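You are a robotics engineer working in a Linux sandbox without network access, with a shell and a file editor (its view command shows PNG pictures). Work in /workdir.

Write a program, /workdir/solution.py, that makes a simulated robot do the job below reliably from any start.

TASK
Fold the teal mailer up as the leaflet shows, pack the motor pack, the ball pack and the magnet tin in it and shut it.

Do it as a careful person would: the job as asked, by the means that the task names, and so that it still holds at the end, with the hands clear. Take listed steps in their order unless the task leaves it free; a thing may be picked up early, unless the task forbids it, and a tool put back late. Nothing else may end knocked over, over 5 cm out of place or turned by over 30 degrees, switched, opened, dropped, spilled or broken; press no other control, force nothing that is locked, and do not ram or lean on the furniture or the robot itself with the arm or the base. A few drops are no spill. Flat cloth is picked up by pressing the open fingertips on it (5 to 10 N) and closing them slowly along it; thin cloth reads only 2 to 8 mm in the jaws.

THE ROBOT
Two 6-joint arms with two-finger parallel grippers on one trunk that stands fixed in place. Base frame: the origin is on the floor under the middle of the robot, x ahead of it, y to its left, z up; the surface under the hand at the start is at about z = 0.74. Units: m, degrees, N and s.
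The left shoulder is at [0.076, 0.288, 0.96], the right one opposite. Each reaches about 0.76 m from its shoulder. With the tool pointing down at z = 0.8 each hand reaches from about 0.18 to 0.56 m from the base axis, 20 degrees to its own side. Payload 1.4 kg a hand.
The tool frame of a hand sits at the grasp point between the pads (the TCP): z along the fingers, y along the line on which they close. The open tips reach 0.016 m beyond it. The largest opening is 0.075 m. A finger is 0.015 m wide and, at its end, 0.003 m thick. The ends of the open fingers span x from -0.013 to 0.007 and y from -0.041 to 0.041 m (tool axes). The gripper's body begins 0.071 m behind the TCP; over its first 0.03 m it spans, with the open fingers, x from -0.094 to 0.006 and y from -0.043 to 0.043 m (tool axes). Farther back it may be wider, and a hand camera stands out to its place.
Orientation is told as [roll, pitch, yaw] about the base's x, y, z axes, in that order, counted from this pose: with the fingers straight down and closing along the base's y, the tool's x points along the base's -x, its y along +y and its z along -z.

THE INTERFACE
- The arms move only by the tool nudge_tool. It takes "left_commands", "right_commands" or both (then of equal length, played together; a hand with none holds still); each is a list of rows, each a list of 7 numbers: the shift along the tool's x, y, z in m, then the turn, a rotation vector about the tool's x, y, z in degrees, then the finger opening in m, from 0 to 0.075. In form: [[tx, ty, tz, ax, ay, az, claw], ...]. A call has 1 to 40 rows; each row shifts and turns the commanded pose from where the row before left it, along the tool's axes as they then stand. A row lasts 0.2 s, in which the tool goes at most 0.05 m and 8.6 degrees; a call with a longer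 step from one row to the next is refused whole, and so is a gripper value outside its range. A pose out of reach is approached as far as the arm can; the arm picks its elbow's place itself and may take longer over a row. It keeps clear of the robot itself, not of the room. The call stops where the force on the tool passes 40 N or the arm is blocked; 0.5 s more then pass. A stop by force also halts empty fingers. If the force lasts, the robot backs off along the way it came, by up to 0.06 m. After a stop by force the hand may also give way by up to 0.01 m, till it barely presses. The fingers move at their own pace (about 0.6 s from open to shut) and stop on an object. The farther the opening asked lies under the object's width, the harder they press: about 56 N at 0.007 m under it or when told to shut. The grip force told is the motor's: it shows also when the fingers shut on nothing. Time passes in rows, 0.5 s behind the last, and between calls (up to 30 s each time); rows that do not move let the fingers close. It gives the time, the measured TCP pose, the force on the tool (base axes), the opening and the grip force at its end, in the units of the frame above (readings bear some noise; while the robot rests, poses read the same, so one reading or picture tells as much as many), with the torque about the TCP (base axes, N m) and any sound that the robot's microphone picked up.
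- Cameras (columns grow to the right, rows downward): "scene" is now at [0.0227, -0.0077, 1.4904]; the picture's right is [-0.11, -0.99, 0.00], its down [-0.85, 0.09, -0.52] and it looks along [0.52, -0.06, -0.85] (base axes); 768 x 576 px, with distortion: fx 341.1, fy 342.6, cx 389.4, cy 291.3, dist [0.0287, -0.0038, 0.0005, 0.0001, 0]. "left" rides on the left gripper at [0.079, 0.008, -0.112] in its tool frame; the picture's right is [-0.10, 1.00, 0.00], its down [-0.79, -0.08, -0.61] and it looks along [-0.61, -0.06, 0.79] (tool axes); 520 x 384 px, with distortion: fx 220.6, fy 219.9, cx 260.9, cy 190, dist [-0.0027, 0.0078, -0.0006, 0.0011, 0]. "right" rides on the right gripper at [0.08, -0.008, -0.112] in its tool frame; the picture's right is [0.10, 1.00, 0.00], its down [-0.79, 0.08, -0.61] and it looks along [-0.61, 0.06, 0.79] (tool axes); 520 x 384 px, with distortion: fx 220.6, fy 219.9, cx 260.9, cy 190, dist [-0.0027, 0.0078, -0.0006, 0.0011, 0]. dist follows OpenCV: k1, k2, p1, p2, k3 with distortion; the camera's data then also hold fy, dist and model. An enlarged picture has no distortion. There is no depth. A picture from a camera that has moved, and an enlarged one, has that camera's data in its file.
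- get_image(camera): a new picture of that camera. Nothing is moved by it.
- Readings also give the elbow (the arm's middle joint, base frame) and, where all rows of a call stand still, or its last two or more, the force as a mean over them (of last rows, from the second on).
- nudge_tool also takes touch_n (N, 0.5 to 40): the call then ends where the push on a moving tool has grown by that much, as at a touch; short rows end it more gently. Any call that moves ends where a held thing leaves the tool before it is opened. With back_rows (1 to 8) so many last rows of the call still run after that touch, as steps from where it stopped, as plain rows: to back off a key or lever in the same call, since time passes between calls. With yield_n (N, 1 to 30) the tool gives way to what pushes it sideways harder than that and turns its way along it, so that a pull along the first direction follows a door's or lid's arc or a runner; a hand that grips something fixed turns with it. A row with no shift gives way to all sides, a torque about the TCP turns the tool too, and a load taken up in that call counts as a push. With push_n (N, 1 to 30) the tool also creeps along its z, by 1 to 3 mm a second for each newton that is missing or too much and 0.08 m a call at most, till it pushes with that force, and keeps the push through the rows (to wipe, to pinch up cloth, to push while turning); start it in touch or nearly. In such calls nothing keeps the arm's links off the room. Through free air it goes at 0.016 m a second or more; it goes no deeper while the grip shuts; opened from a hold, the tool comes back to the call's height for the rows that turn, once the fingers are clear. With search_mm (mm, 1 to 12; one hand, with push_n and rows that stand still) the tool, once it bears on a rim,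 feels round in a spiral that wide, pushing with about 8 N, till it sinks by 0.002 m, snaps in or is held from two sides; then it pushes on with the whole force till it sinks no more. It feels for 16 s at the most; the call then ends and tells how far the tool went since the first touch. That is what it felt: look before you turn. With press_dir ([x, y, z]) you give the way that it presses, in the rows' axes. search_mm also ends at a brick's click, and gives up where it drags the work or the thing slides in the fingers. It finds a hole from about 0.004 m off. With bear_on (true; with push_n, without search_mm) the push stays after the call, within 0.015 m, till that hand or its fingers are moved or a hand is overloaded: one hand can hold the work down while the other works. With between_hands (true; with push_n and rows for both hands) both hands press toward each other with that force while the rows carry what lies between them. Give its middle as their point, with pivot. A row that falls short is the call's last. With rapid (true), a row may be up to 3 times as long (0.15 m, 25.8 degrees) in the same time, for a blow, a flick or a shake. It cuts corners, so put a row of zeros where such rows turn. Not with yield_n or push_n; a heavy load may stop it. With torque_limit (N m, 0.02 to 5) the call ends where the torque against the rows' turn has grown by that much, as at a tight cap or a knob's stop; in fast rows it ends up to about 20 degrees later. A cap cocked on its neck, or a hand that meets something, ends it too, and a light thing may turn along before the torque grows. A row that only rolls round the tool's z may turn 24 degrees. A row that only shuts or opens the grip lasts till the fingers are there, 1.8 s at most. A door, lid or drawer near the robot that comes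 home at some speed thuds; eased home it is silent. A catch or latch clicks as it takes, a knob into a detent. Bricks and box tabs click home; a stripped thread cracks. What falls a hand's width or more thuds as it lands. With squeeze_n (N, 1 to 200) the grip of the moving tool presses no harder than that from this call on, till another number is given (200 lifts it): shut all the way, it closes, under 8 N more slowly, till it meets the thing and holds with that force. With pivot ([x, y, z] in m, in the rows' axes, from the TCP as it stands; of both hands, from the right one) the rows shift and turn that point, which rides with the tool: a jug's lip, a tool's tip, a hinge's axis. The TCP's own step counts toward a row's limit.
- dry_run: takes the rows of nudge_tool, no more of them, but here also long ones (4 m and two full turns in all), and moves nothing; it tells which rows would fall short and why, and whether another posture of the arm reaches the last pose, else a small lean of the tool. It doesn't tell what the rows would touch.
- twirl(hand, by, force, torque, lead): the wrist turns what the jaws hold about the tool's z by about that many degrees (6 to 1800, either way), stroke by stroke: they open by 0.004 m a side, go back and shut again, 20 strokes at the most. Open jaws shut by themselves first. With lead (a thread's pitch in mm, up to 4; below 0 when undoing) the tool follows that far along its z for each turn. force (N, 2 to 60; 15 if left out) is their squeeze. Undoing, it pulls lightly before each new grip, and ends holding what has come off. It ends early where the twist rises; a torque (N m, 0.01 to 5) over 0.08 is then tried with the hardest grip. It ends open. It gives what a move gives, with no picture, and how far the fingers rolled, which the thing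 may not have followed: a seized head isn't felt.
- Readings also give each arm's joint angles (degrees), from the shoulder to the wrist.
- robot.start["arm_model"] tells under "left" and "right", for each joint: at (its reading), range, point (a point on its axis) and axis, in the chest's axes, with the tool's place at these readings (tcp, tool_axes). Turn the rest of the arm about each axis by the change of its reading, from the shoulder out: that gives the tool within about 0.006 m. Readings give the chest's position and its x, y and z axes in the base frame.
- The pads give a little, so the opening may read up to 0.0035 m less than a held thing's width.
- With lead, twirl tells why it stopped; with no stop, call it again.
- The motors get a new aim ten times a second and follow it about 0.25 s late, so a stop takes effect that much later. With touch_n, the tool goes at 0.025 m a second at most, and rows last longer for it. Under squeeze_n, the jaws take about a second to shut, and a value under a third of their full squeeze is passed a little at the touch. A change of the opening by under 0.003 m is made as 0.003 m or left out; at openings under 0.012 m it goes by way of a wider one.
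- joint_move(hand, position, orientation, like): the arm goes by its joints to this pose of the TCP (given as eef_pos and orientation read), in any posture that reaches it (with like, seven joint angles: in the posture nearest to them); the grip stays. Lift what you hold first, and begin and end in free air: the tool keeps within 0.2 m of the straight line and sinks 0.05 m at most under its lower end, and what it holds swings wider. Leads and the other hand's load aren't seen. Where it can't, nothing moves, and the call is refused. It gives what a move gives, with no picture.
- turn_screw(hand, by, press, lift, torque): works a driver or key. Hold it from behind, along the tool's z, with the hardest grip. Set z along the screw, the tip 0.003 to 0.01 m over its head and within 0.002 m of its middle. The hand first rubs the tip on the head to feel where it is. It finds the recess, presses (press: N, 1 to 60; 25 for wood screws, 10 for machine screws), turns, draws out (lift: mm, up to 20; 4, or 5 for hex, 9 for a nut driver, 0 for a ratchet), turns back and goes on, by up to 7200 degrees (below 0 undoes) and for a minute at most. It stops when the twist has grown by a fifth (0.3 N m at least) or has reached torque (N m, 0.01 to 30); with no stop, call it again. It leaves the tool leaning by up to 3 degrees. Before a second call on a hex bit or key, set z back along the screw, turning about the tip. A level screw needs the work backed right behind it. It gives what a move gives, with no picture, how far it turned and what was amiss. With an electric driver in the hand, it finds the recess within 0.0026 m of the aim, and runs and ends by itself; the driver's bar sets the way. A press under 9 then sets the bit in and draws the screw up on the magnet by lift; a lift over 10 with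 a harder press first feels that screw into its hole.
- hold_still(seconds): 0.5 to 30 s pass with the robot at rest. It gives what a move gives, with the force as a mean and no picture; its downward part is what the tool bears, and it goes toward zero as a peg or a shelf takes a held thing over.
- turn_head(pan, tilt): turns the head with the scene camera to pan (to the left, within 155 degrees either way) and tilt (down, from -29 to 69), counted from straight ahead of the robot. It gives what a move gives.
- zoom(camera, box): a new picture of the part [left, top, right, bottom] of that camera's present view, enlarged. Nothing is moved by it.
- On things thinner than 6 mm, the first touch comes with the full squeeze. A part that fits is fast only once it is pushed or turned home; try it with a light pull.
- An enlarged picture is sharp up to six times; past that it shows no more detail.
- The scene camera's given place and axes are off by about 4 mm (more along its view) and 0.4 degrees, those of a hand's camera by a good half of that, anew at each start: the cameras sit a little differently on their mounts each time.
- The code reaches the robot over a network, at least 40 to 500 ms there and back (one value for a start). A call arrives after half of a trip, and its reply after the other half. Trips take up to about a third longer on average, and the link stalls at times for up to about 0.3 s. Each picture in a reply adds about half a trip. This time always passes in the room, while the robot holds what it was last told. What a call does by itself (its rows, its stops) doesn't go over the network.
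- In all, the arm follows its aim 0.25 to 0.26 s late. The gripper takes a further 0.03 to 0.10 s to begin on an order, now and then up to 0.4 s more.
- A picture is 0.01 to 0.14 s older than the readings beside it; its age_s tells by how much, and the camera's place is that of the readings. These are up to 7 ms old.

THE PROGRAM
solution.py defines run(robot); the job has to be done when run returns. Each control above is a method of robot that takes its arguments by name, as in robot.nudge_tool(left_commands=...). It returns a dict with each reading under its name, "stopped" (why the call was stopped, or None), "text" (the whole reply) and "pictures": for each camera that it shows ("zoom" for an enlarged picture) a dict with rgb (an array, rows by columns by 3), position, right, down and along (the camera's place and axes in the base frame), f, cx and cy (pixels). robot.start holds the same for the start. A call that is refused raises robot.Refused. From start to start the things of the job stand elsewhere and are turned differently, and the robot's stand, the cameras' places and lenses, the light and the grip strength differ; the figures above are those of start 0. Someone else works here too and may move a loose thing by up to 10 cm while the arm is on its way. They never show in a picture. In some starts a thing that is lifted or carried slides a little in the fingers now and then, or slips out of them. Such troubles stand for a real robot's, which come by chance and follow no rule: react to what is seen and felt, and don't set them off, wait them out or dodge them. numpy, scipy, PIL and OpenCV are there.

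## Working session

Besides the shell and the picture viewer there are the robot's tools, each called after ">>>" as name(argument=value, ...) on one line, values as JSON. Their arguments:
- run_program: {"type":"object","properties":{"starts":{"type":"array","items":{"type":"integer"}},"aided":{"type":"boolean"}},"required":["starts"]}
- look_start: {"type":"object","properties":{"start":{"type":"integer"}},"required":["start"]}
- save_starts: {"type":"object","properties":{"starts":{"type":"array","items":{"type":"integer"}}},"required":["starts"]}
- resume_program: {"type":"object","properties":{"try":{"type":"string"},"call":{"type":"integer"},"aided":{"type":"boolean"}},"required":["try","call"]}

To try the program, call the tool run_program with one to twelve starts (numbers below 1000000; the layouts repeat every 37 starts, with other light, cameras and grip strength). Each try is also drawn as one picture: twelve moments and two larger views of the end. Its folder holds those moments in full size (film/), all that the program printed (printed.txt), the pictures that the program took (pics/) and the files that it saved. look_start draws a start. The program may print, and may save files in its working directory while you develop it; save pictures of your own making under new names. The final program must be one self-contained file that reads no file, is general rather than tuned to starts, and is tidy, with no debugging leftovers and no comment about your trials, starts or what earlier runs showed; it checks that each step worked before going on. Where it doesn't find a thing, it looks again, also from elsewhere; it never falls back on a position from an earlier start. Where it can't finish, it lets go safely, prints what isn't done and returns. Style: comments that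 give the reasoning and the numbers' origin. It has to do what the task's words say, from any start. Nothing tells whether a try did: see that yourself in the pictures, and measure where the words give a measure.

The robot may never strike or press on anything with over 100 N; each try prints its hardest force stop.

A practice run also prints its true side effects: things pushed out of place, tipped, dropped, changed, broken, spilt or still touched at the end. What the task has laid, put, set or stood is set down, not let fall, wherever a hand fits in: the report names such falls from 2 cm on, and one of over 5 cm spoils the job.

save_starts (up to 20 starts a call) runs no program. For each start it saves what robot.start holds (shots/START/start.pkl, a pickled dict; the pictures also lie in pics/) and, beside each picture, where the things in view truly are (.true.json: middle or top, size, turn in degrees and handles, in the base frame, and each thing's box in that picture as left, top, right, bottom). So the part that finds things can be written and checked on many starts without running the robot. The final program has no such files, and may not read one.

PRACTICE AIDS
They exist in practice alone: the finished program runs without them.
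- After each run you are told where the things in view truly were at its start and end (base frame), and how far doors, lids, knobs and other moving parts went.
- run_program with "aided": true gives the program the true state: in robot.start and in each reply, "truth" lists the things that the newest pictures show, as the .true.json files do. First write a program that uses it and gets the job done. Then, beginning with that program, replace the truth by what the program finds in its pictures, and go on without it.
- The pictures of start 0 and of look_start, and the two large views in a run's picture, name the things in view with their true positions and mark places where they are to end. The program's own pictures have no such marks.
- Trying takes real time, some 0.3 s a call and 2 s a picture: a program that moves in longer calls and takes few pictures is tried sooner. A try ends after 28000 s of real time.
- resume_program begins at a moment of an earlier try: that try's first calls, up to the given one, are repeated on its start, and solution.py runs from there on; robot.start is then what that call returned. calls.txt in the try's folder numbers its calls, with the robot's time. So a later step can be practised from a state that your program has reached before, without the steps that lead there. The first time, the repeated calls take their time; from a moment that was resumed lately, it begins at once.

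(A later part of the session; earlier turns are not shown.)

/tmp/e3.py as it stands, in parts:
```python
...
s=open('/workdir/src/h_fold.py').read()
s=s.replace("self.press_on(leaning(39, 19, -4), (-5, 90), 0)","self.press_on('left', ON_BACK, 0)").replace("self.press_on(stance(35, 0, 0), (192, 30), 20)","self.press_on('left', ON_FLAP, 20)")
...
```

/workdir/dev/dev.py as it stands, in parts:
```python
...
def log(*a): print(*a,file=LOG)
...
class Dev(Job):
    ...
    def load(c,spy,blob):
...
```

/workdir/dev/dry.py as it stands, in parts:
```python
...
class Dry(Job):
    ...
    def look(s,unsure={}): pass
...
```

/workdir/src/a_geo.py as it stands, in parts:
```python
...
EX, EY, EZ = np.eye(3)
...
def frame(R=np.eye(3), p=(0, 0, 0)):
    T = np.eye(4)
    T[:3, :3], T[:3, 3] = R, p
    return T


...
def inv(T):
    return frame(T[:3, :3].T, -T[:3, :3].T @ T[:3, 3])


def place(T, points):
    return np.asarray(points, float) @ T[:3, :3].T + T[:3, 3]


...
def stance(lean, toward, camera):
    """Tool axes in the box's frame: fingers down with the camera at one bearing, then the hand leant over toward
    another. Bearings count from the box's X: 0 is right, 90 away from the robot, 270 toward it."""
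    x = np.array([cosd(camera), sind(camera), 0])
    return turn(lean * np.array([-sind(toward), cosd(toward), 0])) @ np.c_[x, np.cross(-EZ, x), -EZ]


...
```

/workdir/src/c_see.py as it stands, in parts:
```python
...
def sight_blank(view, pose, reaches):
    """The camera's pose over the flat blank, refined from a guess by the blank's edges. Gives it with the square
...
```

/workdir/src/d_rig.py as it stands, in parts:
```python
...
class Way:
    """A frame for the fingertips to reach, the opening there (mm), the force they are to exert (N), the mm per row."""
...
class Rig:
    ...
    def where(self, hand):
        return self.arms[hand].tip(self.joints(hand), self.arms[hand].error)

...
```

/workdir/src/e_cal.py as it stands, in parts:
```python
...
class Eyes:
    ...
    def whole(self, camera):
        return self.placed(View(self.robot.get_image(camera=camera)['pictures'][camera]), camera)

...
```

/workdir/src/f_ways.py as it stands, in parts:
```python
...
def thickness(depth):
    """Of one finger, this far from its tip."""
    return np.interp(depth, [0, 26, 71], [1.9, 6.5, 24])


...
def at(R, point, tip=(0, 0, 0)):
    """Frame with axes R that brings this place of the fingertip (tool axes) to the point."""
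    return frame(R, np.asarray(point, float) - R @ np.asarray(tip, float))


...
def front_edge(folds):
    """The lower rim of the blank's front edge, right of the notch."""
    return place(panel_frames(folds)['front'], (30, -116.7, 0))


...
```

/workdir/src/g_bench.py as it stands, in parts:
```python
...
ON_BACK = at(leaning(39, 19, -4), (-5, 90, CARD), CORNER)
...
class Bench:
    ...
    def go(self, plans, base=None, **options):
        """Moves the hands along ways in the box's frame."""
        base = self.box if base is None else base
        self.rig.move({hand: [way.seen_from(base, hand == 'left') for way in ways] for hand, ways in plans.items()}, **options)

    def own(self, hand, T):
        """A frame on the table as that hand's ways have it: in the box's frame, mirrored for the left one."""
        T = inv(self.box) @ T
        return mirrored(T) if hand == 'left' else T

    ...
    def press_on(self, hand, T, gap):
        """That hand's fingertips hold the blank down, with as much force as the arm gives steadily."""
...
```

```bash
cd /workdir; for r in 070_start6 070_start5 070_start16; do echo == $r; W=150 dev/lg $r | grep "catch_edge:12[12]\|catch_edge:1230\|R [0-9]" | cut -c12-100 | tail -28; done; grep "^cal" runs/070_start6/log.txt
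```

```text
== 070_start6
1216 #101 | r [26 -124 4] e[0.5 -1.6 0.7] f[-3 0 -7]
1219 #102 | r [26 -113 6] e[1. 5.3 1.5] f[-5 8 -9]
1223 #103 | r [26 -113 5] e[1. 5.5 2.6] f[-8 9 -15]
1223 #104 | r [26 -113 5] e[0.8 5.1 3.4] f[-11 9 -19]
1230 #105 | r [22 -68 89] e[-2.9 31.4 7.6] f[-3 1 -6]
1216 #110 | r [27 -124 6] e[1.9 -1. 2.7] f[-11 1 -22]
1219 #111 | r [19 -87 19] e[-6.3 31.7 10.7] f[-9 4 -16]
1223 #112 | r [18 -88 7] e[-6.9 31. 10.1] f[-7 3 -14]
1230 #113 | r [22 -67 84] e[-3.3 32. 6.7] f[0 0 -1]
1216 #118 | r [26 -123 6] e[1. -0.6 2.6] f[-10 1 -19]
1219 #119 | r [19 -88 18] e[-6.5 31. 10.1] f[-8 3 -14]
1223 #120 | r [19 -86 8] e[-6.5 32.2 11.2] f[-11 4 -20]
1223 #121 | r [19 -86 8] e[-6.4 32.4 12.4] f[-15 6 -27]
1230 #122 | r [22 -68 85] e[-2.7 30.9 9. ] f[-6 3 -11]
1216 #127 | r [28 -122 5] e[2.5 0.7 2. ] f[-9 1 -17]
1219 #128 | r [19 -87 17] e[-6.3 31.3 10.5] f[-9 4 -16]
1223 #129 | r [19 -88 8] e[-6.4 30.6 12. ] f[-15 6 -28]
1223 #130 | r [19 -88 6] e[-6. 30.6 11.8] f[-15 6 -28]
1230 #131 | r [23 -68 82] e[-2.3 31.6 7.6] f[-3 2 -6]
1216 #136 | r [27 -123 6] e[2.2 -0.4 3.4] f[-14 2 -27]
1219 #137 | r [20 -89 20] e[-5.4 29.6 10.6] f[-11 5 -21]
1223 #138 | r [19 -87 10] e[-6.3 32. 11.5] f[-12 5 -23]
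1223 #139 | r [19 -87 9] e[-6.6 31.4 11.8] f[-13 5 -24]
1230 #140 | r [23 -69 86] e[-1.9 30.7 8.6] f[-6 3 -12]
1216 #145 | r [28 -124 5] e[2.5 -1. 2.4] f[-11 1 -22]
1219 #146 | r [21 -87 19] e[-4.4 31.2 11.5] f[-14 6 -27]
1223 #147 | r [20 -87 7] e[-4.8 31.1 11.6] f[-15 6 -29]
1230 #148 | r [24 -68 86] e[-1.2 30.9 9.7] f[-8 4 -16]
== 070_start5
1216 #84 | r [24 -121 4] e[-0.6 1.3 0.8] f[-1 0 -3]
1219 #85 | r [25 -115 5] e[-0.3 4. 1. ] f[-2 8 -3]
1223 #86 | r [25 -115 5] e[-0.4 3.9 1.8] f[-4 8 -8]
1223 #87 | r [25 -115 4] e[-0.4 3.6 2.2] f[-5 9 -11]
1230 #88 | r [25 -95 82] e[-0.2 4.7 0.1] f[1 7 -1]
#91 box [367.4 -4.5 -1.5] true-est [4.6 2.5 0.5] tilt 6 R 6
#92 box [367.4 -4.6 -1.5] true-est [4.6 2.6 0.5] tilt 6 R 6
#98 box [367.5 -4.6 -1.5] true-est [23.5 1.6 0.5] tilt 50 R 50
#101 box [367.5 -4.5 -1.5] true-est [22.5 1.5 0.5] tilt 49 R 50
== 070_start16
1216 #83 | r [25 -120 3] e[-0.2 2.2 0.4] f[-1 0 -1]
1219 #84 | r [26 -116 4] e[1.1 2.6 0.7] f[-3 9 -6]
1223 #85 | r [26 -116 4] e[1.2 2.5 1.4] f[-6 9 -10]
1223 #86 | r [26 -116 3] e[1.2 2.6 1.6] f[-6 9 -11]
1230 #87 | r [27 -96 82] e[1.8 3.1 -0.2] f[-1 8 -3]
#90 box [356.8 0.5 1.8] true-est [8.2 -0.5 0.2] tilt 7 R 7
#91 box [356.8 0.4 1.8] true-est [8.2 -0.4 0.2] tilt 7 R 7
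#97 box [356.8 0.4 1.8] true-est [27.2 0.6 0.2] tilt 50 R 51
#100 box [356.8 0.3 1.9] true-est [26.2 0.7 0.1] tilt 49 R 50
cal [0. 3. 1. 1. 3. 2. 2. 3. 5. 3. 3. 3. 2. 3. 0.] table 196.0 682.0
```

```bash
cd /workdir; W=150 dev/lg 070_start6 | sed -n '/^cal/,/STEP raise the bottom #79/p' | grep -v "^  things" | tail -22; cat > /tmp/x.py <<'E'
def exp(s):
    s.press_on('left', ON_BACK, 0); s.look()
    R, corner = stance(35, 0, 0), (6, -thickness(0), 0)
    T = frame(p=-4*EY)@at(R, front_edge({}), corner)
    def see(tag):
        v=s.eyes.whole('right'); f=sight_blank(v,inv(s.box)@v.pose,(8,5,3,2,2)); arm=s.rig.arms['right']
        W=s.own('right',s.rig.where('right'))
        c=None if f is None else place(f[0]@inv(v.pose)@s.rig.where('right'),corner)
        log('  SEE',tag,'corner',place(W,corner),'cam says',c,'load',s.rig.load('right'))
    s.go({'right': [Way(frame(p=z * EZ) @ T, pace=pace) for z, pace in ((100, 35), (40, 35), (8, 20))]}); see(8)
    for z in (4,2,0,-1.5,-3,-4.5,-2,0,2,4):
        s.go({'right': [Way(frame(p=z * EZ) @ T, pace=3)]}); see(z)
E
./mk runs/070_start6/s079.state '' /tmp/x.py
```

```text
pick:1556 #55 | l [356 156 9] e[1.1 0.7 2.6] f[-2 4 -9] g55.7
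pick:1557 #56 | l [355 156 8] e[0.1 0.4 2.1] f[-1 3 -7] g29.0
set_down:1565 #57 | l [342 221 8] e[-0.1 -0.3 2.6] f[0 2 -6] g29.0
set_down:1569 #58 | l [342 222 9] e[-0.2 0.3 3.4] f[0 3 -7] g37.2
move_aside:1604 #59 | l [343 220 75] e[0.9 -1.3 -1.5] f[0 -1 1] g37.2
move_aside:1605 #60 | l [488 1 209] e[-0.6 0.4 -0.8] f[0 0 2] | r [266 -86 211] e[-0.1 0.4 1. ] f[0 0 -2]
STEP lay the mailer straight #64 t=96
drag:1186 #65 | l [131 1 3] e[1.3 -1. -1.8] f[0 0 -9] | r [131 3 3] e[0.4 -0.5 -1.8] f[0 0 -8]
drag:1188 #66 | l [234 42 3] e[1.7 -0.8 -2. ] f[4 1 -8] | r [27 9 4] e[0.4 -3.3 -1.3] f[-5 1 -11]
drag:1193 #67 | l [235 42 3] e[3.4 -0.4 -1.9] f[3 1 -9] | r [25 9 4] e[-1.1 -6.5 -1.7] f[-4 2 -10]
drag:1193 #68 | l [235 42 3] e[4.8 -0.1 -2.1] f[3 1 -10] | r [26 9 4] e[-2.2 -9.3 -1.4] f[-4 2 -11]
drag:1194 #69 | l [233 43 56] e[0.6 0.1 0.5] f[0 1 -1] | r [26 12 54] e[-0.1 -0.6 -0.8] f[1 0 2]
drag:1195 #70 | l [488 2 210] e[-0.9 1.4 0.4] f[0 0 -2] | r [264 -87 210] e[-2.3 0.3 -0.1] f[0 0 -1]
  ~flat #72 box [364.4 -19.2 0.9] true-est [5.6 0.2 0.1] tilt 0
STEP lay the mailer straight #72 t=114
drag:1186 #73 | l [134 0 3] e[3.9 -2.7 -2.1] f[-1 0 -10] | r [133 2 3] e[2.6 -1.2 -1.8] f[0 0 -9]
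drag:1188 #74 | l [151 5 3] e[1.9 -3.4 -2.2] f[4 1 -9] | r [117 3 3] e[5.6 -1.7 -2. ] f[-6 1 -11]
drag:1193 #75 | l [154 6 3] e[2.3 -3.4 -2.1] f[4 1 -9] | r [114 3 3] e[6.1 -2. -2.1] f[-7 1 -11]
drag:1194 #76 | l [150 7 55] e[1.2 -2.1 -0.7] f[0 0 0] | r [113 7 54] e[2.3 2.3 -1.3] f[0 0 4]
drag:1195 #77 | l [402 -59 211] e[2. -1. 1.4] f[0 0 -3] | r [360 -70 209] e[-0.2 0. -0.8] f[0 0 2]
  ~flat #79 box [367.3 -4.7 0.3] true-est [4.7 -0.3 -0.3] tilt 0
STEP raise the bottom #79 t=128
```

>>> resume_program(try="070_start6", call=79, aided=true)

```text
start 6: the program ran to its end; ended at 161 s after 25 calls; force stops 0; side effects: mailer back is still touched; picture: runs/071_start6/film.png
truly, at the start (base frame, m): teal mailer middle [0.361, -0.106, 0.741], turned -83.0 degrees; motor pack middle [0.34, 0.275, 0.749], turned 1.0 degrees; teal mailer inside top [0.365, -0.105, 0.743], turned -83.0 degrees; ball pack middle [0.473, 0.265, 0.748], turned 164.0 degrees; magnet tin middle [0.396, -0.403, 0.748], turned 25.0 degrees; teal mailer left inner wall middle [0.338, 0.092, 0.741], turned to 0.0 degrees (shut 90.0, open 0.0); teal mailer front wall middle [0.276, -0.116, 0.741], turned to 0.0 degrees (shut 90.0, open 0.0); teal mailer left wall top middle [0.342, 0.058, 0.741], turned to 0.0 degrees (shut 90.0, open 0.0); teal mailer left outer wall middle [0.346, 0.023, 0.741], turned to -0.0 degrees (shut 90.0, open 0.0); teal mailer right front ear middle [0.291, -0.233, 0.741], turned to -0.0 degrees (shut 90.0, open 0.0); teal mailer left front ear middle [0.264, 0.003, 0.741], turned to -0.0 degrees (shut 90.0, open 0.0); teal mailer right outer wall middle [0.376, -0.235, 0.741], turned to -0.0 degrees (shut 90.0, open 0.0); teal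 mailer left back ear middle [0.431, 0.022, 0.741], turned to 0.0 degrees (shut 90.0, open 0.0); teal mailer back wall middle [0.446, -0.096, 0.741], turned to -0.0 degrees (shut 90.0, open 0.0); teal mailer right wall top middle [0.38, -0.269, 0.741], turned to 0.0 degrees (shut 90.0, open 0.0); teal mailer right back ear middle [0.458, -0.214, 0.741], turned to 0.0 degrees (shut 90.0, open 0.0)
truly, at the end (base frame, m): teal mailer middle [0.372, -0.005, 0.742], turned -90.0 degrees; motor pack middle [0.362, 0.38, 0.749], turned -15.0 degrees; teal mailer inside top [0.376, -0.005, 0.743], turned -90.0 degrees; ball pack middle [0.54, 0.259, 0.748], turned -150.0 degrees; teal mailer back wall middle [0.458, -0.005, 0.741], turned to -0.0 degrees (shut 90.0, open 0.0); teal mailer front wall middle [0.287, -0.006, 0.742], turned to 0.1 degrees (shut 90.0, open 0.0); teal mailer lid middle [0.542, -0.004, 0.742], turned to 0.1 degrees (shut 90.0, open 0.0); teal mailer right front ear middle [0.289, -0.124, 0.742], turned to 0.1 degrees (shut 90.0, open 0.0); teal mailer left back ear middle [0.456, 0.114, 0.742], turned to 0.1 degrees (shut 90.0, open 0.0); teal mailer right back ear middle [0.457, -0.124, 0.742], turned to 0.1 degrees (shut 90.0, open 0.0); teal mailer left lid wing middle [0.541, 0.106, 0.742], turned to 0.1 degrees (shut 90.0, open 0.0); teal mailer right lid wing middle [0.543, -0.115, 0.742], turned to 0.1 degrees (shut 90.0, open 0.0); teal mailer tuck flap middle [0.622, -0.004, 0.742], turned to 0.0 degrees (shut 90.0, open 0.0); teal mailer right outer wall middle [0.373, -0.135, 0.742], turned to 0.0 degrees (shut 90.0, open 0.0); teal mailer left front ear middle [0.288, 0.113, 0.742], turned to 0.1 degrees (shut 90.0, open 0.0); teal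 mailer left outer wall middle [0.372, 0.125, 0.742], turned to 0.0 degrees (shut 90.0, open 0.0)
truly, parts that move: teal mailer left inner wall turns from 90 (shut) to 0 (open) degrees: 0 at the start, 0 to 0 on the way, -0 at the end; teal mailer front wall turns from 90 (shut) to 0 (open) degrees: 0 at the start, 0 to 0.1 on the way, 0.1 at the end; teal mailer left wall top turns from 90 (shut) to 0 (open) degrees: 0 at the start, 0 to 0.5 on the way, 0.5 at the end; teal mailer left outer wall turns from 90 (shut) to 0 (open) degrees: -0 at the start, -0 to -0 on the way, 0 at the end; teal mailer right front ear turns from 90 (shut) to 0 (open) degrees: -0 at the start, -0 to 0.1 on the way, 0.1 at the end; teal mailer left front ear turns from 90 (shut) to 0 (open) degrees: -0 at the start, -0 to 0.1 on the way, 0.1 at the end; teal mailer right outer wall turns from 90 (shut) to 0 (open) degrees: -0 at the start, -0 to -0 on the way, 0 at the end; teal mailer left back ear turns from 90 (shut) to 0 (open) degrees: 0 at the start, 0 to 0.1 on the way, 0.1 at the end
DONE
```

```bash
cd /workdir; W=170 dev/lg 071 | grep -v "^exp"
```

```text
press_on:1089 #80 | l [-10 91 5] e[-0.2 -0.2 -1.5] f[0 0 -10]
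press_on:1091 #81 | l [-10 90 3] e[0.4 -0.6 -3.2] f[1 0 -18]
  ~400/459 #82 box [367. -4.9 0.3] true-est [5. -0.1 -0.3] tilt 0
  SEE 8 corner [  29.2 -120.1    8.9] cam says [  32.7 -120.1   10.5] load [0.  0.3 3.1]
  SEE 4 corner [  29.6 -121.     4.8] cam says [  31.6 -123.5    5.6] load [-0.4  0.3  1.8]
  SEE 2 corner [  30.  -120.4    2.7] cam says [  31.5 -122.4    3.3] load [0.6 0.2 1.2]
  SEE 0 corner [  30.  -120.8    0.7] cam says [  31.7 -122.3    1.1] load [0.1 0.5 1.3]
  SEE -1.5 corner [  30.1 -120.7   -0. ] cam says [  31.  -121.5    0. ] load [-3.8 -4.9  9.5]
  SEE -3 corner [  29.8 -121.6   -0.5] cam says [  31.3 -121.4   -0.3] load [-4.4 -4.8 11.3]
  SEE -4.5 corner [  29.8 -121.7   -0.8] cam says [  31.2 -121.2   -0.4] load [-3.9 -7.7 17.1]
  SEE -2 corner [  29.9 -121.3   -0.2] cam says [  32.  -122.3    0.6] load [-2.8 -3.4  7.7]
  SEE 0 corner [  29.3 -121.1    1.5] cam says [  31.8 -122.3    1.8] load [ 3.7  1.4 -2.7]
  SEE 2 corner [  29.1 -121.     3.2] cam says [  31.9 -121.8    3.4] load [ 1.1  0.2 -1.7]
  SEE 4 corner [  29.1 -121.     4.9] cam says [  31.7 -121.9    5. ] load [ 0.3  0.2 -0.9]
PRINT DONE
END #104 real 20 s
```

```bash
cd /workdir; ls; wc -l src/*.py; cat mk; cat src/g_bench.py
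```

```text
dev
mk
old
pics
runs
shots
solution.py
src
start0
  147 src/a_geo.py
   44 src/b_card.py
  160 src/c_see.py
  116 src/c_track.py
   70 src/c_u_things.py
  162 src/d_rig.py
   89 src/e_cal.py
  174 src/f_ways.py
  193 src/g_bench.py
  313 src/h_fold.py
  170 src/i_pack.py
   82 src/j_job.py
   10 src/z_run.py
 1730 total
#!/bin/bash
# mk [state file or -] [regex of the step to stop before] [file with exp(s)]
cd /workdir; { cat src/[a-y]_*.py dev/dev.py $3; if [ -n "$1" ] && [ "$1" != - ]; then echo "STATE='$(cat $1)'"; else echo "STATE=None"; fi; echo "STOP='$2'"; } > solution.py; python3 -c "import ast;ast.parse(open('/workdir/solution.py').read())"


OTHER = {'left': 'right', 'right': 'left'}
IDLE = frame(stance(25, 0, 300), (270, -10, 190))   # beside the box, where the hand hides none of it
FRONT_GRIP = pinch((34, -82), 136)                  # halfway up the front wall, the wrist clear of the tuck
ON_BACK = at(leaning(39, 19, -4), (-5, 90, CARD), CORNER)
ON_FLAP = at(stance(35, 0, 0), (192, 30, CARD), CORNER)


class Bench:
    """What is known of the mailer, how that is kept up to date, and the holds on it."""

    def __init__(self, robot):
        self.rig = Rig(robot)
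        self.eyes = Eyes(self.rig)
        self.box = BENCH
        self.folds = {name: 0. for name in PANELS}
        self.tabs = {}         # for each side flap that has been rolled over its ears: how many tabs have clicked
        self.latched = set()   # sides whose tabs are home
        self.presser = None    # the hand that presses the blank on the table
        self.holder = None     # the hand that pinches the front wall
        self.table_edge = self.far_limit = None

    def go(self, plans, base=None, **options):
        """Moves the hands along ways in the box's frame."""
        base = self.box if base is None else base
        self.rig.move({hand: [way.seen_from(base, hand == 'left') for way in ways] for hand, ways in plans.items()}, **options)

    def own(self, hand, T):
        """A frame on the table as that hand's ways have it: in the box's frame, mirrored for the left one."""
        T = inv(self.box) @ T
        return mirrored(T) if hand == 'left' else T

    def folds_for(self, hand):
        """The folds as that hand's ways have them: its own side is called right."""
        return {**self.folds, **{name.replace(hand, 'right'): angle for name, angle in self.folds.items() if hand in name}}

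    def aside(self, hands, T, base):
        self.go({hand: [Way(T)] for hand in hands}, base)
        for hand in self.rig.adrift.intersection(hands):
            self.rig.jump(hand, self.rig.goal[hand].T)

    def idle(self, hand):
        self.aside([hand], IDLE, self.box)

    def park(self):
        self.aside(HANDS, PARKED, BENCH)

    def card_points(self):
        frames = self.box @ np.array(list(panel_frames(self.folds).values()))
        return np.einsum('nij,nj->ni', frames[OWNER, :3, :3], RIM[:, 0]) + frames[OWNER, :3, 3]

    def find_flat(self):
        """Finds the flat blank wherever it lies, and adds the view to the calibration."""
        self.box, score = find_card(self.eyes.whole('scene'), {}, (400, 0), range(-180, 180, 3))
        self.eyes.blanks.append(table_pose(self.box))
        if score < .6 or not self.eyes.note(self.eyes.close_up(self.card_points()), (20, 14, 8, 5, 3, 2, 2)):
            self.eyes.blanks.pop()
            raise Trouble('the flat mailer is not to be seen')
        self.eyes.adjust()
        self.box = on_table(*self.eyes.blanks[-1])

    def calibrate(self):
        """The arms stand degrees off their readings, so both hand cameras look at the blank from many postures."""
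        for hand in HANDS:
            self.rig.jump(hand, Way(PARKED).seen_from(BENCH, hand == 'left').T)
        self.eyes.forget()
        self.find_flat()
        for angles, point in SURVEY:
            self.go({hand: [Way(frame(stance(*angles), point), 75)] for hand in HANDS}, base=BENCH)
            self.rig.rest()
            for hand in HANDS:
                self.eyes.note(self.eyes.whole(hand), (30, 30, 20, 20, 12, 8, 5, 3, 2, 2))
        self.park()
        fitting = Counter(view.camera for (view, *_), size in zip(self.eyes.sightings, self.eyes.adjust()) if size < 9)
        before = on_table(*self.eyes.blanks[-1])
        self.find_flat()
        if max(apart(before, self.box)) > 1.5:
            raise Trouble('the mailer has been moved meanwhile')
        if min(fitting[hand] for hand in HANDS) < 4:
            raise Trouble('a hand camera has seen too little of the mailer')
        self.table_edge, self.far_limit = table_limits(self.eyes.whole('scene'), self.box)

    def loose(self):
        """The creases that can still move."""
        flat = self.folds['back'] < 20
        return [name for name in PANELS if name != ('back' if flat else 'bottom')
                and ('wing' in name or name.split()[0] not in (self.tabs if 'ear' in name else self.latched))]

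    def fitted(self, edges, box, unsure):
        """The best fit near a guess; unsure gives the ranges of the creases that may be anywhere."""
        spreads = {name: 1. if name.endswith(('top', 'inner')) else 4. for name in self.loose()}
        fits = []
        for reaches in ((16, 12, 8, 5), ())[:1 + bool(unsure)]:   # either the place or the angles are settled first
            pose, folds = edges.fit(box, self.folds, spreads, reaches)
            for name, (low, high) in unsure.items():
                folds[name] = edges.scan(pose, folds, name, low, high)
            pose, folds = edges.fit(pose, folds, spreads, (8, 6, 4, 2, 2))
            found, due = edges.support(pose, folds)
            fits.append((found - .5 * max(due, 100), pose, folds))
        return max(fits, key=lambda fit: fit[0])

    def look(self, unsure={}):
        """Measures the box's place and its folds; the hands may hide part of it."""
        if self.folds['back'] > 60 and not self.latched:   # any push may have set the free back wall back
            unsure = {'back': (60, 105), **unsure}
        edges = Edges(self.eyes.close_up(self.card_points()))
        score, box, folds = self.fitted(edges, self.box, unsure)
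        if score < 0:
            raise Trouble('the mailer is not as it was expected')
        self.box, self.folds = box, folds
        return edges

    def look_anew(self):
        """With the hands parked: finds the box wherever it is, with any crease at any angle."""
        view = self.eyes.whole('scene')
        for _ in range(2):   # the silhouette of what stands up changes with the place
            x, y, yaw = table_pose(self.box)
            self.box, _ = find_card(view, self.folds, (x, y), np.arange(yaw - 45, yaw + 46, 3))
        self.look({name: (-40 if 'ear' in name else -6, 112) for name in self.loose()})

    def press_on(self, hand, T, gap):
        """That hand's fingertips hold the blank down, with as much force as the arm gives steadily."""
        if self.presser != hand:
            self.let_go()
            self.presser = hand
            self.go({hand: pressing(T, 10, gap)})
            T = frame(p=-self.rig.FLEX * self.rig.felt(hand)[2] * EZ) @ self.own(hand, self.rig.where(hand))
            self.go({hand: ramp(T, gap, -12 * EZ, -19 * EZ)})

    def hold_front(self, hand, target=None):
        """That hand pinches the front wall, takes the box to the target, and presses it on the table."""
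        if self.holder != hand:
            self.let_go()
            self.look()
            T = panel_frames(self.folds)['front'] @ FRONT_GRIP
            self.holder = hand
            self.go({hand: [withdrawn(Way(T, 24), 60), Way(T, 24, pace=15), Way(T, 0)]})
            if not 1 < self.rig.opening(hand) < 6:
                raise Trouble('the front wall is not between the fingers')
            if target is not None:
                self.box = target
                self.go({hand: [Way(frame(p=.5 * EZ) @ panel_frames(self.folds)['front'] @ FRONT_GRIP, pace=8)]})
            self.folds['front'] = 90.
            T = panel_frames(self.folds)['front'] @ FRONT_GRIP
            self.go({hand: [Way(T)] + ramp(T, 0, 0 * EZ, -12 * EZ)})
            self.look()

    def let_go(self):
        """Ends whatever hold there is, and takes that hand aside."""
        if self.presser:
            goal = self.rig.goal[self.presser]
            self.rig.move({self.presser: lifting(goal.T, -goal.force[2], goal.gap)})
            self.idle(self.presser)
        if self.holder:
            self.rig.move({self.holder: [Way(self.rig.where(self.holder))]})
            self.rig.jaws(self.holder, 24)
            self.rig.move({self.holder: [withdrawn(self.rig.goal[self.holder], 60)]})
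            self.idle(self.holder)
        self.presser = self.holder = None

    def back_out(self, hand):
        """Opens the jaws if they grip, draws the hand back along its fingers and takes it to its own side."""
        squeezing = self.rig.reply[hand + '_grasp_force'] > 1 and self.rig.opening(hand) > 1
        gap = min(self.rig.opening(hand) + 18 * squeezing, 75)
        self.rig.adopt(hand, self.rig.goal[hand].gap)
        self.rig.jaws(hand, gap)
        T = self.own(hand, self.rig.goal[hand].T)
        if T[0, 3] < 260 or T[2, 3] < 120:
            for by in (80, 50, 25) if T[2, 3] < 170 else (30, 0):
                out = withdrawn(Way(T, gap), by)
                if self.rig.comfort(hand, out.seen_from(self.box, hand == 'left').T) > 0:
                    break
            x, y, z = out.T[:3, 3]
            self.go({hand: [out]})
            if x < 240:
                self.go({hand: [Way(frame(IDLE[:3, :3], (240, np.clip(y, -60, 60), np.clip(z, 130, 210))), gap)]})
        self.go({hand: [Way(PARKED, gap)]}, base=BENCH)

    def clear_hands(self):
        """Backs both hands out of whatever they were at, the one that holds the card last, and parks them."""
        waiting = sorted(HANDS, key=lambda hand: hand in (self.presser, self.holder))
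        self.presser = self.holder = None
        for _ in range(6):   # one hand may be in the other's way
            hand = waiting.pop(0)
            try:
                self.back_out(hand)
            except Trouble:
                waiting.append(hand)
            if not waiting:
                break
        for hand in HANDS:
            self.rig.jump(hand, Way(PARKED).seen_from(BENCH, hand == 'left').T)
```

```bash
cd /workdir; cat src/h_fold.py
```

```text
STAND = on_table(385, 0, 0)   # where both arms reach all round the standing box
UPRIGHT = 85.                 # a wall, ear or wing must rest at this angle at least, or the next flap jams on it


class Folder(Bench):
    """The folds. A crease that is held at an angle creeps, in about ten seconds, to a rest at 0.6 of that angle:
    what is to rest at 90 degrees has to be held at 150."""

    def flat_place(self):
        """Where the blank is to lie: its tuck clear of what stands behind, its front edge clear of the table's."""
        x = min(368., self.far_limit - 278 - 8)
        if -8 < x - 117 - self.table_edge < 14:
            x = self.table_edge + 117 - 8 if self.table_edge > 230 else self.table_edge + 117 + 14
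        return on_table(x, 0, 0)

    def drag(self):
        """Slides the flat blank to its place under two fingertips that press on its side flaps or on its ears."""
        start, end = table_pose(self.box), table_pose(self.flat_place())
        count = int(max(np.linalg.norm((end - start)[:2]) / 12, abs(end - start)[2] / 3)) + 2
        boxes = [on_table(*pose) for pose in np.linspace(start, end, count)]
        axes = {hand: Way(frame(stance(22, 345, 330))).seen_from(BENCH, hand == 'left').T[:3, :3] for hand in HANDS}

        def ease(hand, path):
            ends = [path[0] + 50 * EZ, path[0], path[-1]]
            return min(15, *(self.rig.comfort(hand, at(axes[hand], p)) for p in ends), *(p[0] - max(self.table_edge, 230) for p in ends))

        spots = {hand: max(([place(box, (SIDE[hand] * x, y, CARD)) for box in boxes] for x, y in ((135, 0), (120, -85), (120, 85))),
                           key=lambda path: ease(hand, path)) for hand in HANDS}
        self.rig.move({hand: pressing(at(axes[hand], spots[hand][0], CORNER), 10) for hand in HANDS})
        aims = {hand: self.rig.where(hand)[:3, 3] + spots[hand][-1] - spots[hand][0] for hand in HANDS}
        self.rig.move({hand: [Way(at(axes[hand], b, CORNER), force=-10 * EZ + 4 * unit(b - a + 1e-9))
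                              for a, b in zip(spots[hand], spots[hand][1:])] for hand in HANDS})
        for _ in range(2):   # the soft wrists trail; the tips stick to the card and so tell what is missing
            lags = {hand: (aims[hand] - self.rig.where(hand)[:3, 3]) * [1, 1, 0] for hand in HANDS}
            if 2 < max(map(np.linalg.norm, lags.values())) < 30:
                self.rig.move({hand: [self.rig.goal[hand].shifted(lags[hand], pace=5)] for hand in HANDS})
        self.rig.move({hand: lifting(at(axes[hand], spots[hand][-1], CORNER), 10) for hand in HANDS})
        self.park()
        self.find_flat()

    def raise_bottom(self):
        """No finger gets under the flat card. So the back wall is held down, and all that lies before it is raised
        by its front edge, as a long lever; this creases the back wall and brings the front one within reach."""
        self.press_on('left', ON_BACK, 0)
        before = self.box
        self.look()
        if max(apart(before, self.box)) > 6:
            raise Trouble('the mailer has been moved')
        overhangs = place(self.box, front_edge({}))[0] < self.table_edge - 4
        if not overhangs and front_edge(self.folds)[2] < 9:
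            self.catch_edge()
        else:
            self.lift_edge(13 if overhangs else min(13, front_edge(self.folds)[2] - 2))

    def catch_edge(self):
        """A fingertip pushes on the cut edge with 8 N, just off the table, and lifts it a little by friction."""
        R, corner = stance(35, 0, 0), (6, -thickness(0), 0)
        T = at(R, front_edge({}), corner)
        self.go({'right': [Way(frame(p=z * EZ - 4 * EY) @ T, pace=pace) for z, pace in ((100, 35), (40, 35), (5, 20), (-.5, 3))]})
        level = place(self.own('right', self.rig.where('right')), corner)[2] - self.rig.FLEX * self.rig.felt('right')[2]
        T = frame(p=level * EZ) @ T
        self.go({'right': ramp(T, 0, 0 * EY, 8 * EY, 6)})
        for _ in range(2):   # the lower the tip takes the 3 mm edge, the longer it holds
            high = place(self.own('right', self.rig.where('right')), corner)[2] - level
            if high > .2:
                self.rig.move({'right': [self.rig.goal['right'].shifted(-(high + .3) * EZ)]})
        level = place(self.own('right', self.rig.goal['right'].T), corner)[2]

        def lifted(a):
            push, lift = 8 * (cosd(a) * EY - sind(a) * EZ), 2.3 * min(a / 6, 1) * (sind(a) * EY + cosd(a) * EZ)
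            return Way(at(R, front_edge({'bottom': a}) + level * EZ, corner), force=push + lift)

        self.go({'right': [lifted(a) for a in (.15, .3, .45, .6, .8, 1, 1.5, 2, 3, 4, 6, 8, 10, 12, 14, 16, 18, 20, 22, 24, 26, 28)]})
        self.rig.rest(7)
        down = [Way(lifted(a).T, force=push * EY) for a, push in ((24, 5), (20, 2), (16, 0))]
        self.go({'right': down + [down[-1].shifted(-15 * EY), down[-1].shifted((90, -15, 60))]})
        self.look({'bottom': (0, 30)})

    def lift_edge(self, overlap):
        """The side of a finger, reaching so far below the edge, carries it up and over to 93 degrees."""
        first = np.degrees(np.arcsin(front_edge(self.folds)[2] / 171))

        def on_edge(a, push=0.):
            low = np.clip(1 - a / 25, 0, 1)   # down there the forearm has to keep off the trunk
            R, depth = turn(EX * (6 - 5 * low)) @ stance(35 + 8 * low, 0, 0), overlap / cosd(35 + 8 * low)
            return Way(at(R, front_edge({'bottom': a}), (6, -thickness(depth), -depth)), force=push * EY + .8 * cosd(a) * (push > 0) * EZ)

        start = on_edge(first).shifted(-9 * EY)
        self.go({'right': [start.shifted(100 * EZ), start.shifted(25 * EZ), start.shifted(0 * EZ, 10), Way(on_edge(first).T, force=5 * EY, pace=4)]})
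        angles = np.r_[np.arange(first, first + 12, 2), np.arange(first + 12, 91, 5), 93]
        self.go({'right': [on_edge(a, np.interp(a, [15, 60, 90], [5, 2.6, 2.2])) for a in angles]})
        self.rig.rest(13)
        self.go({'right': [on_edge(a) for a in np.arange(85, 44, -5)] + [on_edge(45).shifted(by) for by in ((0, -20, 0), (60, -20, 50))]})
        self.idle('right')
        self.folds['bottom'] = 50.
        self.look({'bottom': (0, 80)})

    def fold_front(self):
        """Pinches the raised front wall and sets the bottom down again, against which the wall is then folded."""
        self.let_go()
        self.look()
        raised, grip = self.folds['bottom'], pinch((45, -82), 132)
        near = np.clip(place(self.box, (0, 278, 0))[0] + 25 - self.far_limit, 0, 8)   # the tuck must not catch behind

        def holding(bottom, front, force=0., back=0., gap=0.):
            return Way(frame(p=-back * EY) @ panel_frames({'bottom': bottom, 'front': front})['front'] @ grip, gap, -force * EZ, pace=15)

        first = self.folds['front']
        self.go({'right': [withdrawn(holding(raised, first, gap=30), 70), holding(raised, first, gap=30), holding(raised, first)]})
        if not 1 < self.rig.opening('right') < 6:
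            raise Trouble('the front wall is not between the fingers')
        self.folds.update(bottom=0., back=raised - 3, front=75.)
        self.go({'right': [holding(raised, first, back=near)]
                 + [holding(bottom, front, 4 * min(front / 20, 1), near) for bottom, front in through([(raised, first), (0, 90)], 13)]
                 + [holding(0, front, 7, back) for front, back in through([(90, near), (128, 0)], 8)]})
        self.rig.rest(12)
        self.go({'right': [holding(0, front, 2) for front in np.linspace(128, 78, 8)]})
        self.rig.jaws('right', 30)
        self.go({'right': [withdrawn(holding(0, 78, gap=30), 70)]})
        self.idle('right')
        self.look({'back': (0, 80), 'front': (0, 100)})

    def overbend(self, wall):
        """From 128 degrees on a wall's ears bear on the side flaps; pressed hard, they swing out and let it go on."""
        self.go({'right': [wall_way(wall, a, 54, np.interp(a, [128, 135, 140, 150], [280, 480, 630, 800]), drag=.7) for a in range(130, 151, 2)]})
        self.rig.rest(12)

    def stand_back(self):
        """Pushes the back wall over by the tuck, slides down the lid to the wall itself, and presses that."""
        self.press_on('left', ON_FLAP, 20)
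        first = self.folds['back']

        def by_tuck(a, torque):
            up = np.clip((a - 50) / 40, 0, 1)   # while the tuck lies low, the finger's side takes its edge
            return wall_way('back', a, 224 - 22 * up, torque, 22 * (1 - up))

        start = by_tuck(first, 0).shifted(12 * EY)
        self.go({'right': [Way(frame(start.T[:3, :3], (200, start.T[1, 3] - 40, start.T[2, 3] + 45))), start.shifted(35 * EZ), start]
                 + [by_tuck(a, min(280, 10 * (a - first))) for a in np.linspace(first, 122, 15)]})
        self.rig.rest(4)
        self.go({'right': [wall_way('back', a, r, 260, drag=.6) for a, r in through([(122, 202), (128, 54)], 15)]})
        self.overbend('back')
        self.go({'right': [wall_way('back', a, r, np.interp(a, [122, 140, 146], [0, 150, 400])) for a, r in through([(146, 54), (122, 200)], 12)]
                 + [wall_way('back', a, 200, 0) for a in np.linspace(115, 80, 6)]
                 + [wall_way('back', 80, 200, 0).shifted(by) for by in ((30, 0, 50), (180, -60, 50))]})
        self.idle('right')
        self.folds.update({'back': 92., 'left back ear': -27., 'right back ear': -27.})
        self.look({'back': (50, 105), 'left back ear': (-45, 10), 'right back ear': (-45, 10)})

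    def stand_front(self):
        self.press_on('left', ON_FLAP, 20)
        first = self.folds['front']
        start = wall_way('front', first - 10, 54, 0)
        self.go({'right': [start.shifted(60 * EZ), start] + [wall_way('front', a, 54, 4.6 * (a - first), drag=np.interp(a, [80, 110], [0, .7]))
                                                             for a in np.linspace(first, 126, 12)]})
        self.overbend('front')
        self.go({'right': [wall_way('front', a, 54, 3 * max(a - 90, 0)) for a in np.linspace(146, 78, 14)]
                 + [wall_way('front', 78, 54, 0).shifted(60 * EZ)]})
        self.idle('right')
        self.folds.update({'front': 89., 'left front ear': -15., 'right front ear': -15.})
        self.look({'front': (60, 105), 'left front ear': (-45, 10), 'right front ear': (-45, 10)})

    def swing(self, hand, flap, stances, point, force, first, last, seconds, drag=0.):
        """Pushes an ear or a wing round to the angle last, holds it there, and lets it spring back."""
        folds = self.folds_for(hand)

        def way(a, push, clear=0.):
            return pushing(folds, 'right ' + flap, a, keyed(stances, a), point, push, clear, drag * (a > 100))

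        start, back = way(first, 0, 11), .5 * last - 5
        self.go({hand: [withdrawn(start, 70), start]
                 + [way(a, force * np.interp(a - first, [0, 12, 146], [.2, 1, .85])) for a in np.linspace(first, last, int((last - first) / 8))]})
        self.rig.rest(seconds)
        self.go({hand: [way(a, push) for a, push in through([(last, .75 * force), (back, 0)], 7)] + [withdrawn(way(back, 0), 90)]})
        self.folds[f'{hand} {flap}'] = .62 * last
        self.look({f'{hand} {flap}': (-40, 110)})

    def fold_ear(self, hand, wall):
        self.hold_front(OTHER[hand], STAND)
        first = self.folds[f'{hand} {wall} ear']
        if wall == 'front':
            self.swing(hand, 'front ear', EAR_STANCES['front'], (131, -80), 2.5, first - 15 * (first > 40), 146, 9)
        elif first < 40:
            self.swing(hand, 'back ear', EAR_STANCES['behind'], (131, 80), 2.6, first, 105, 5)
        else:   # nothing holds the back wall, and it would set back under the push: that is kept low and turned downward
            self.swing(hand, 'back ear', EAR_STANCES['back'], (131, 68), 2.5, first - 15, 145, 9, .4)

    def get_under(self, hand):
        """The holder tips the box so that a finger gets under the flat side flap."""
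        other = OTHER[hand]
        held = panel_frames(self.folds)['front'] @ FRONT_GRIP
        held[:2, 3] = self.own(other, self.rig.where(other))[:2, 3]
        pivot = 100. if other in self.latched else 229.
        tipped = hinge(EY, pivot * EX, np.degrees(38 / (229 + pivot))) @ held   # lifts the flap's end by 38 mm
        R = keyed(SIDE_STANCES, 0)
        self.go({other: [Way(held), Way(tipped, pace=5)], hand: [Way(frame(R, (250, -6, 90)))]})
        self.go({hand: [Way(frame(R, (245, -6, 8))), Way(frame(R, (213, -6, 4)), pace=12)]})
        self.go({other: [Way(held, pace=5)] + ramp(held, 0, 0 * EZ, -12 * EZ)})

    def straighten_back(self):
        """Folding the ears sets the back wall back, which lifts their ends so that the side flaps cannot come down
        over them. Held 12 degrees past upright, it creeps home again."""
        self.let_go()
        self.idle('left')
        self.press_on('right', ON_FLAP, 20)
        self.look()
        first = self.folds['back']
        clear = wall_way('back', first - 5, 200, 0)
        around = [clear.shifted(by) for by in ((180, -60, 50), (30, 0, 50))]
        self.go({'left': [*around, clear] + [wall_way('back', a, 200, 7 * (a - first)) for a in np.linspace(first, 101, 6)]})
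        self.rig.rest(10)
        self.go({'left': [wall_way('back', 90, 200, 0), clear] + around[::-1]})
        self.idle('left')
        self.look()

    def roll_side(self, hand):
        """A finger rolls the side flap over the ears, till the open jaws stand astride it."""
        now = [self.folds[f'{hand} {name}'] for name in SIDE_CREASES]
        if sum(now) < 30:
            self.get_under(hand)
            ways = [side_way(rolled(a)) for a in np.r_[np.arange(22, 91, 8.5), np.arange(100, 181, 10), np.arange(187, 230, 7)]]
        elif sum(now) < 220:   # it has sprung back from an earlier try, and its end hangs over the ears
            ways = [outer_way(a) for a in np.linspace(now[0] - 12, 88, 9)] + [side_way(rolled(a)) for a in np.arange(201, 230, 7)]
            ways.insert(0, withdrawn(ways[0], 80))
        else:
            ways = [withdrawn(astride(56, 40), 70), astride(56, 40)]
        self.tabs.setdefault(hand, 0)
        self.go({hand: ways})

    def fold_side(self, hand):
        """The jaws squeeze the double wall and push its two tabs down into their slots, where they click."""
        self.hold_front(OTHER[hand], STAND)
        clicks = self.rig.clicks
        self.roll_side(hand)
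        self.go({hand: [astride(*key) for key in ((37, 30), (33, 22), (30, 18), (26, 18))]})
        for depth in (10, 7):
            self.go({hand: [Way(astride(10, 18).T, 0, pace=2)]})
            if self.rig.opening(hand) < 14:   # three layers of card; more means that the flap has jammed
                self.go({hand: [Way(astride(10, 18).T, 0)] * 5}, squeeze_n=10)   # a light grip lets the inner wall slide down
                self.go({hand: [Way(astride(10, depth).T, 0, -10 * EZ, pace=2)]}, squeeze_n=10)
            self.go({hand: [Way(astride(10, 16).T, max(26, self.rig.opening(hand) + 12))]}, squeeze_n=200)
            if self.rig.clicks - clicks >= 2:
                break
        self.rig.move({hand: [withdrawn(self.rig.goal[hand], 80)]})
        self.idle(hand)
        self.folds.update({f'{hand} outer': 90., f'{hand} top': 80., f'{hand} inner': 99., f'{hand} front ear': 90., f'{hand} back ear': 90.})
        self.look({hand + ' outer': (0, 100)})
        if self.folds[hand + ' outer'] < 80:
            self.tabs[hand] = 0
            self.folds.update({f'{hand} top': 42., f'{hand} inner': 62.})
            self.look({hand + ' outer': (0, 100)})
            return
        # Only the tabs can keep the wall shut; so if it stays shut twice, they are home even though no click was heard.
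        self.tabs[hand] += max(self.rig.clicks - clicks, 1)
        if self.tabs[hand] >= 2:
            self.latched.add(hand)
            self.folds.update({f'{hand} outer': 90., f'{hand} top': 80., f'{hand} inner': 99.})

    def fold_wing(self, hand):
        self.hold_front(OTHER[hand], STAND)
        first = self.folds[hand + ' wing']
        self.swing(hand, 'wing', [(0, 40, -32, 0)], (126, 176), 4, first - 10 * (first > 20), 149, 9)
        self.idle(hand)

    def crease_tuck(self):
        """Softens the tuck's crease in a pinch, so that one fingertip can bend it later."""
        self.hold_front('right', STAND)
        back, lid, first = (self.folds[name] for name in ('back', 'lid', 'tuck'))

        def holding(give, tuck, gap=0., push=0.):
            T = panel_frames({'back': back, 'lid': lid - give, 'tuck': tuck})['tuck'] @ pinch((40, 246), 230, -1)
            return Way(T, gap, push * EY, pace=8)

        self.go({'left': [withdrawn(holding(0, first, 30), 70), holding(0, first, 30), holding(0, first)]})
        if not 1 < self.rig.opening('left') < 6:
            raise Trouble('the tuck is not between the fingers')
        self.go({'left': [holding(a / 9, a, 0, min(a / 15, 1) * (3 + a / 45)) for a in np.linspace(first, 84, 14)]})
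        self.rig.rest(8)
        self.go({'left': [holding(0, 50)]})
        self.rig.jaws('left', 30)
        self.go({'left': [withdrawn(holding(0, 50, 30), 70)]})
        self.idle('left')
        self.folds['tuck'] = 48.
        self.look({'tuck': (0, 80)})

    def shut(self):
        """The jaws keep the tuck bent well under the lid while they roll the lid down, till the tuck's edge is behind
        the front wall. Then the front finger lets go and the rear one presses the lid home."""
        self.let_go()
        self.look()
        bent, first = 113., self.folds['tuck']
        gap, lean = corner_grip(bent)
        start = corner_way(0, first, 56, -3)
        keys = [(0, first, -3, 0), (7, 75, -9, 2.6), (6, 95, lean + 10, 4.2), (0, bent, lean + 10, 5.5)]
        self.go({'right': [start.shifted((40, 0, 30)), start.shifted(8 * EZ), start]
                 + [corner_way(lid, tuck, 56, tilt, push) for lid, tuck, tilt, push in through(keys, 15)]})
        self.go({'right': [corner_way(10, bent, gap, lean + 10, 5, 3)]})
        self.rig.rest(3)
        self.go({'right': [corner_way(lid, bent, gap, lean + lid, 4, 3.5) for lid in np.linspace(13, 64, 20)]})
        self.go({'right': [corner_way(lid, bent, gap + 3, tilt, 0, 3, True) for lid, tilt in through([(64, lean + 64), (68, 15), (76, 5)], 10)]})
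        self.press_lid(76)

    def press_lid(self, first):
        self.go({'right': [corner_way(lid, 90, 56, 0, 0, push, True) for lid, push in through([(first, 3), (88, 4), (91, 7)], 10)]})
        self.rig.rest(10)
        last = corner_way(90, 90, 56, 0, about_lid=True)
        self.go({'right': [last, last.shifted(8 * EZ, 3), last.shifted(70 * EZ)]})
        self.idle('right')
        self.rig.rest(5)
        self.folds.update(lid=90., tuck=88.)
        self.look()
```

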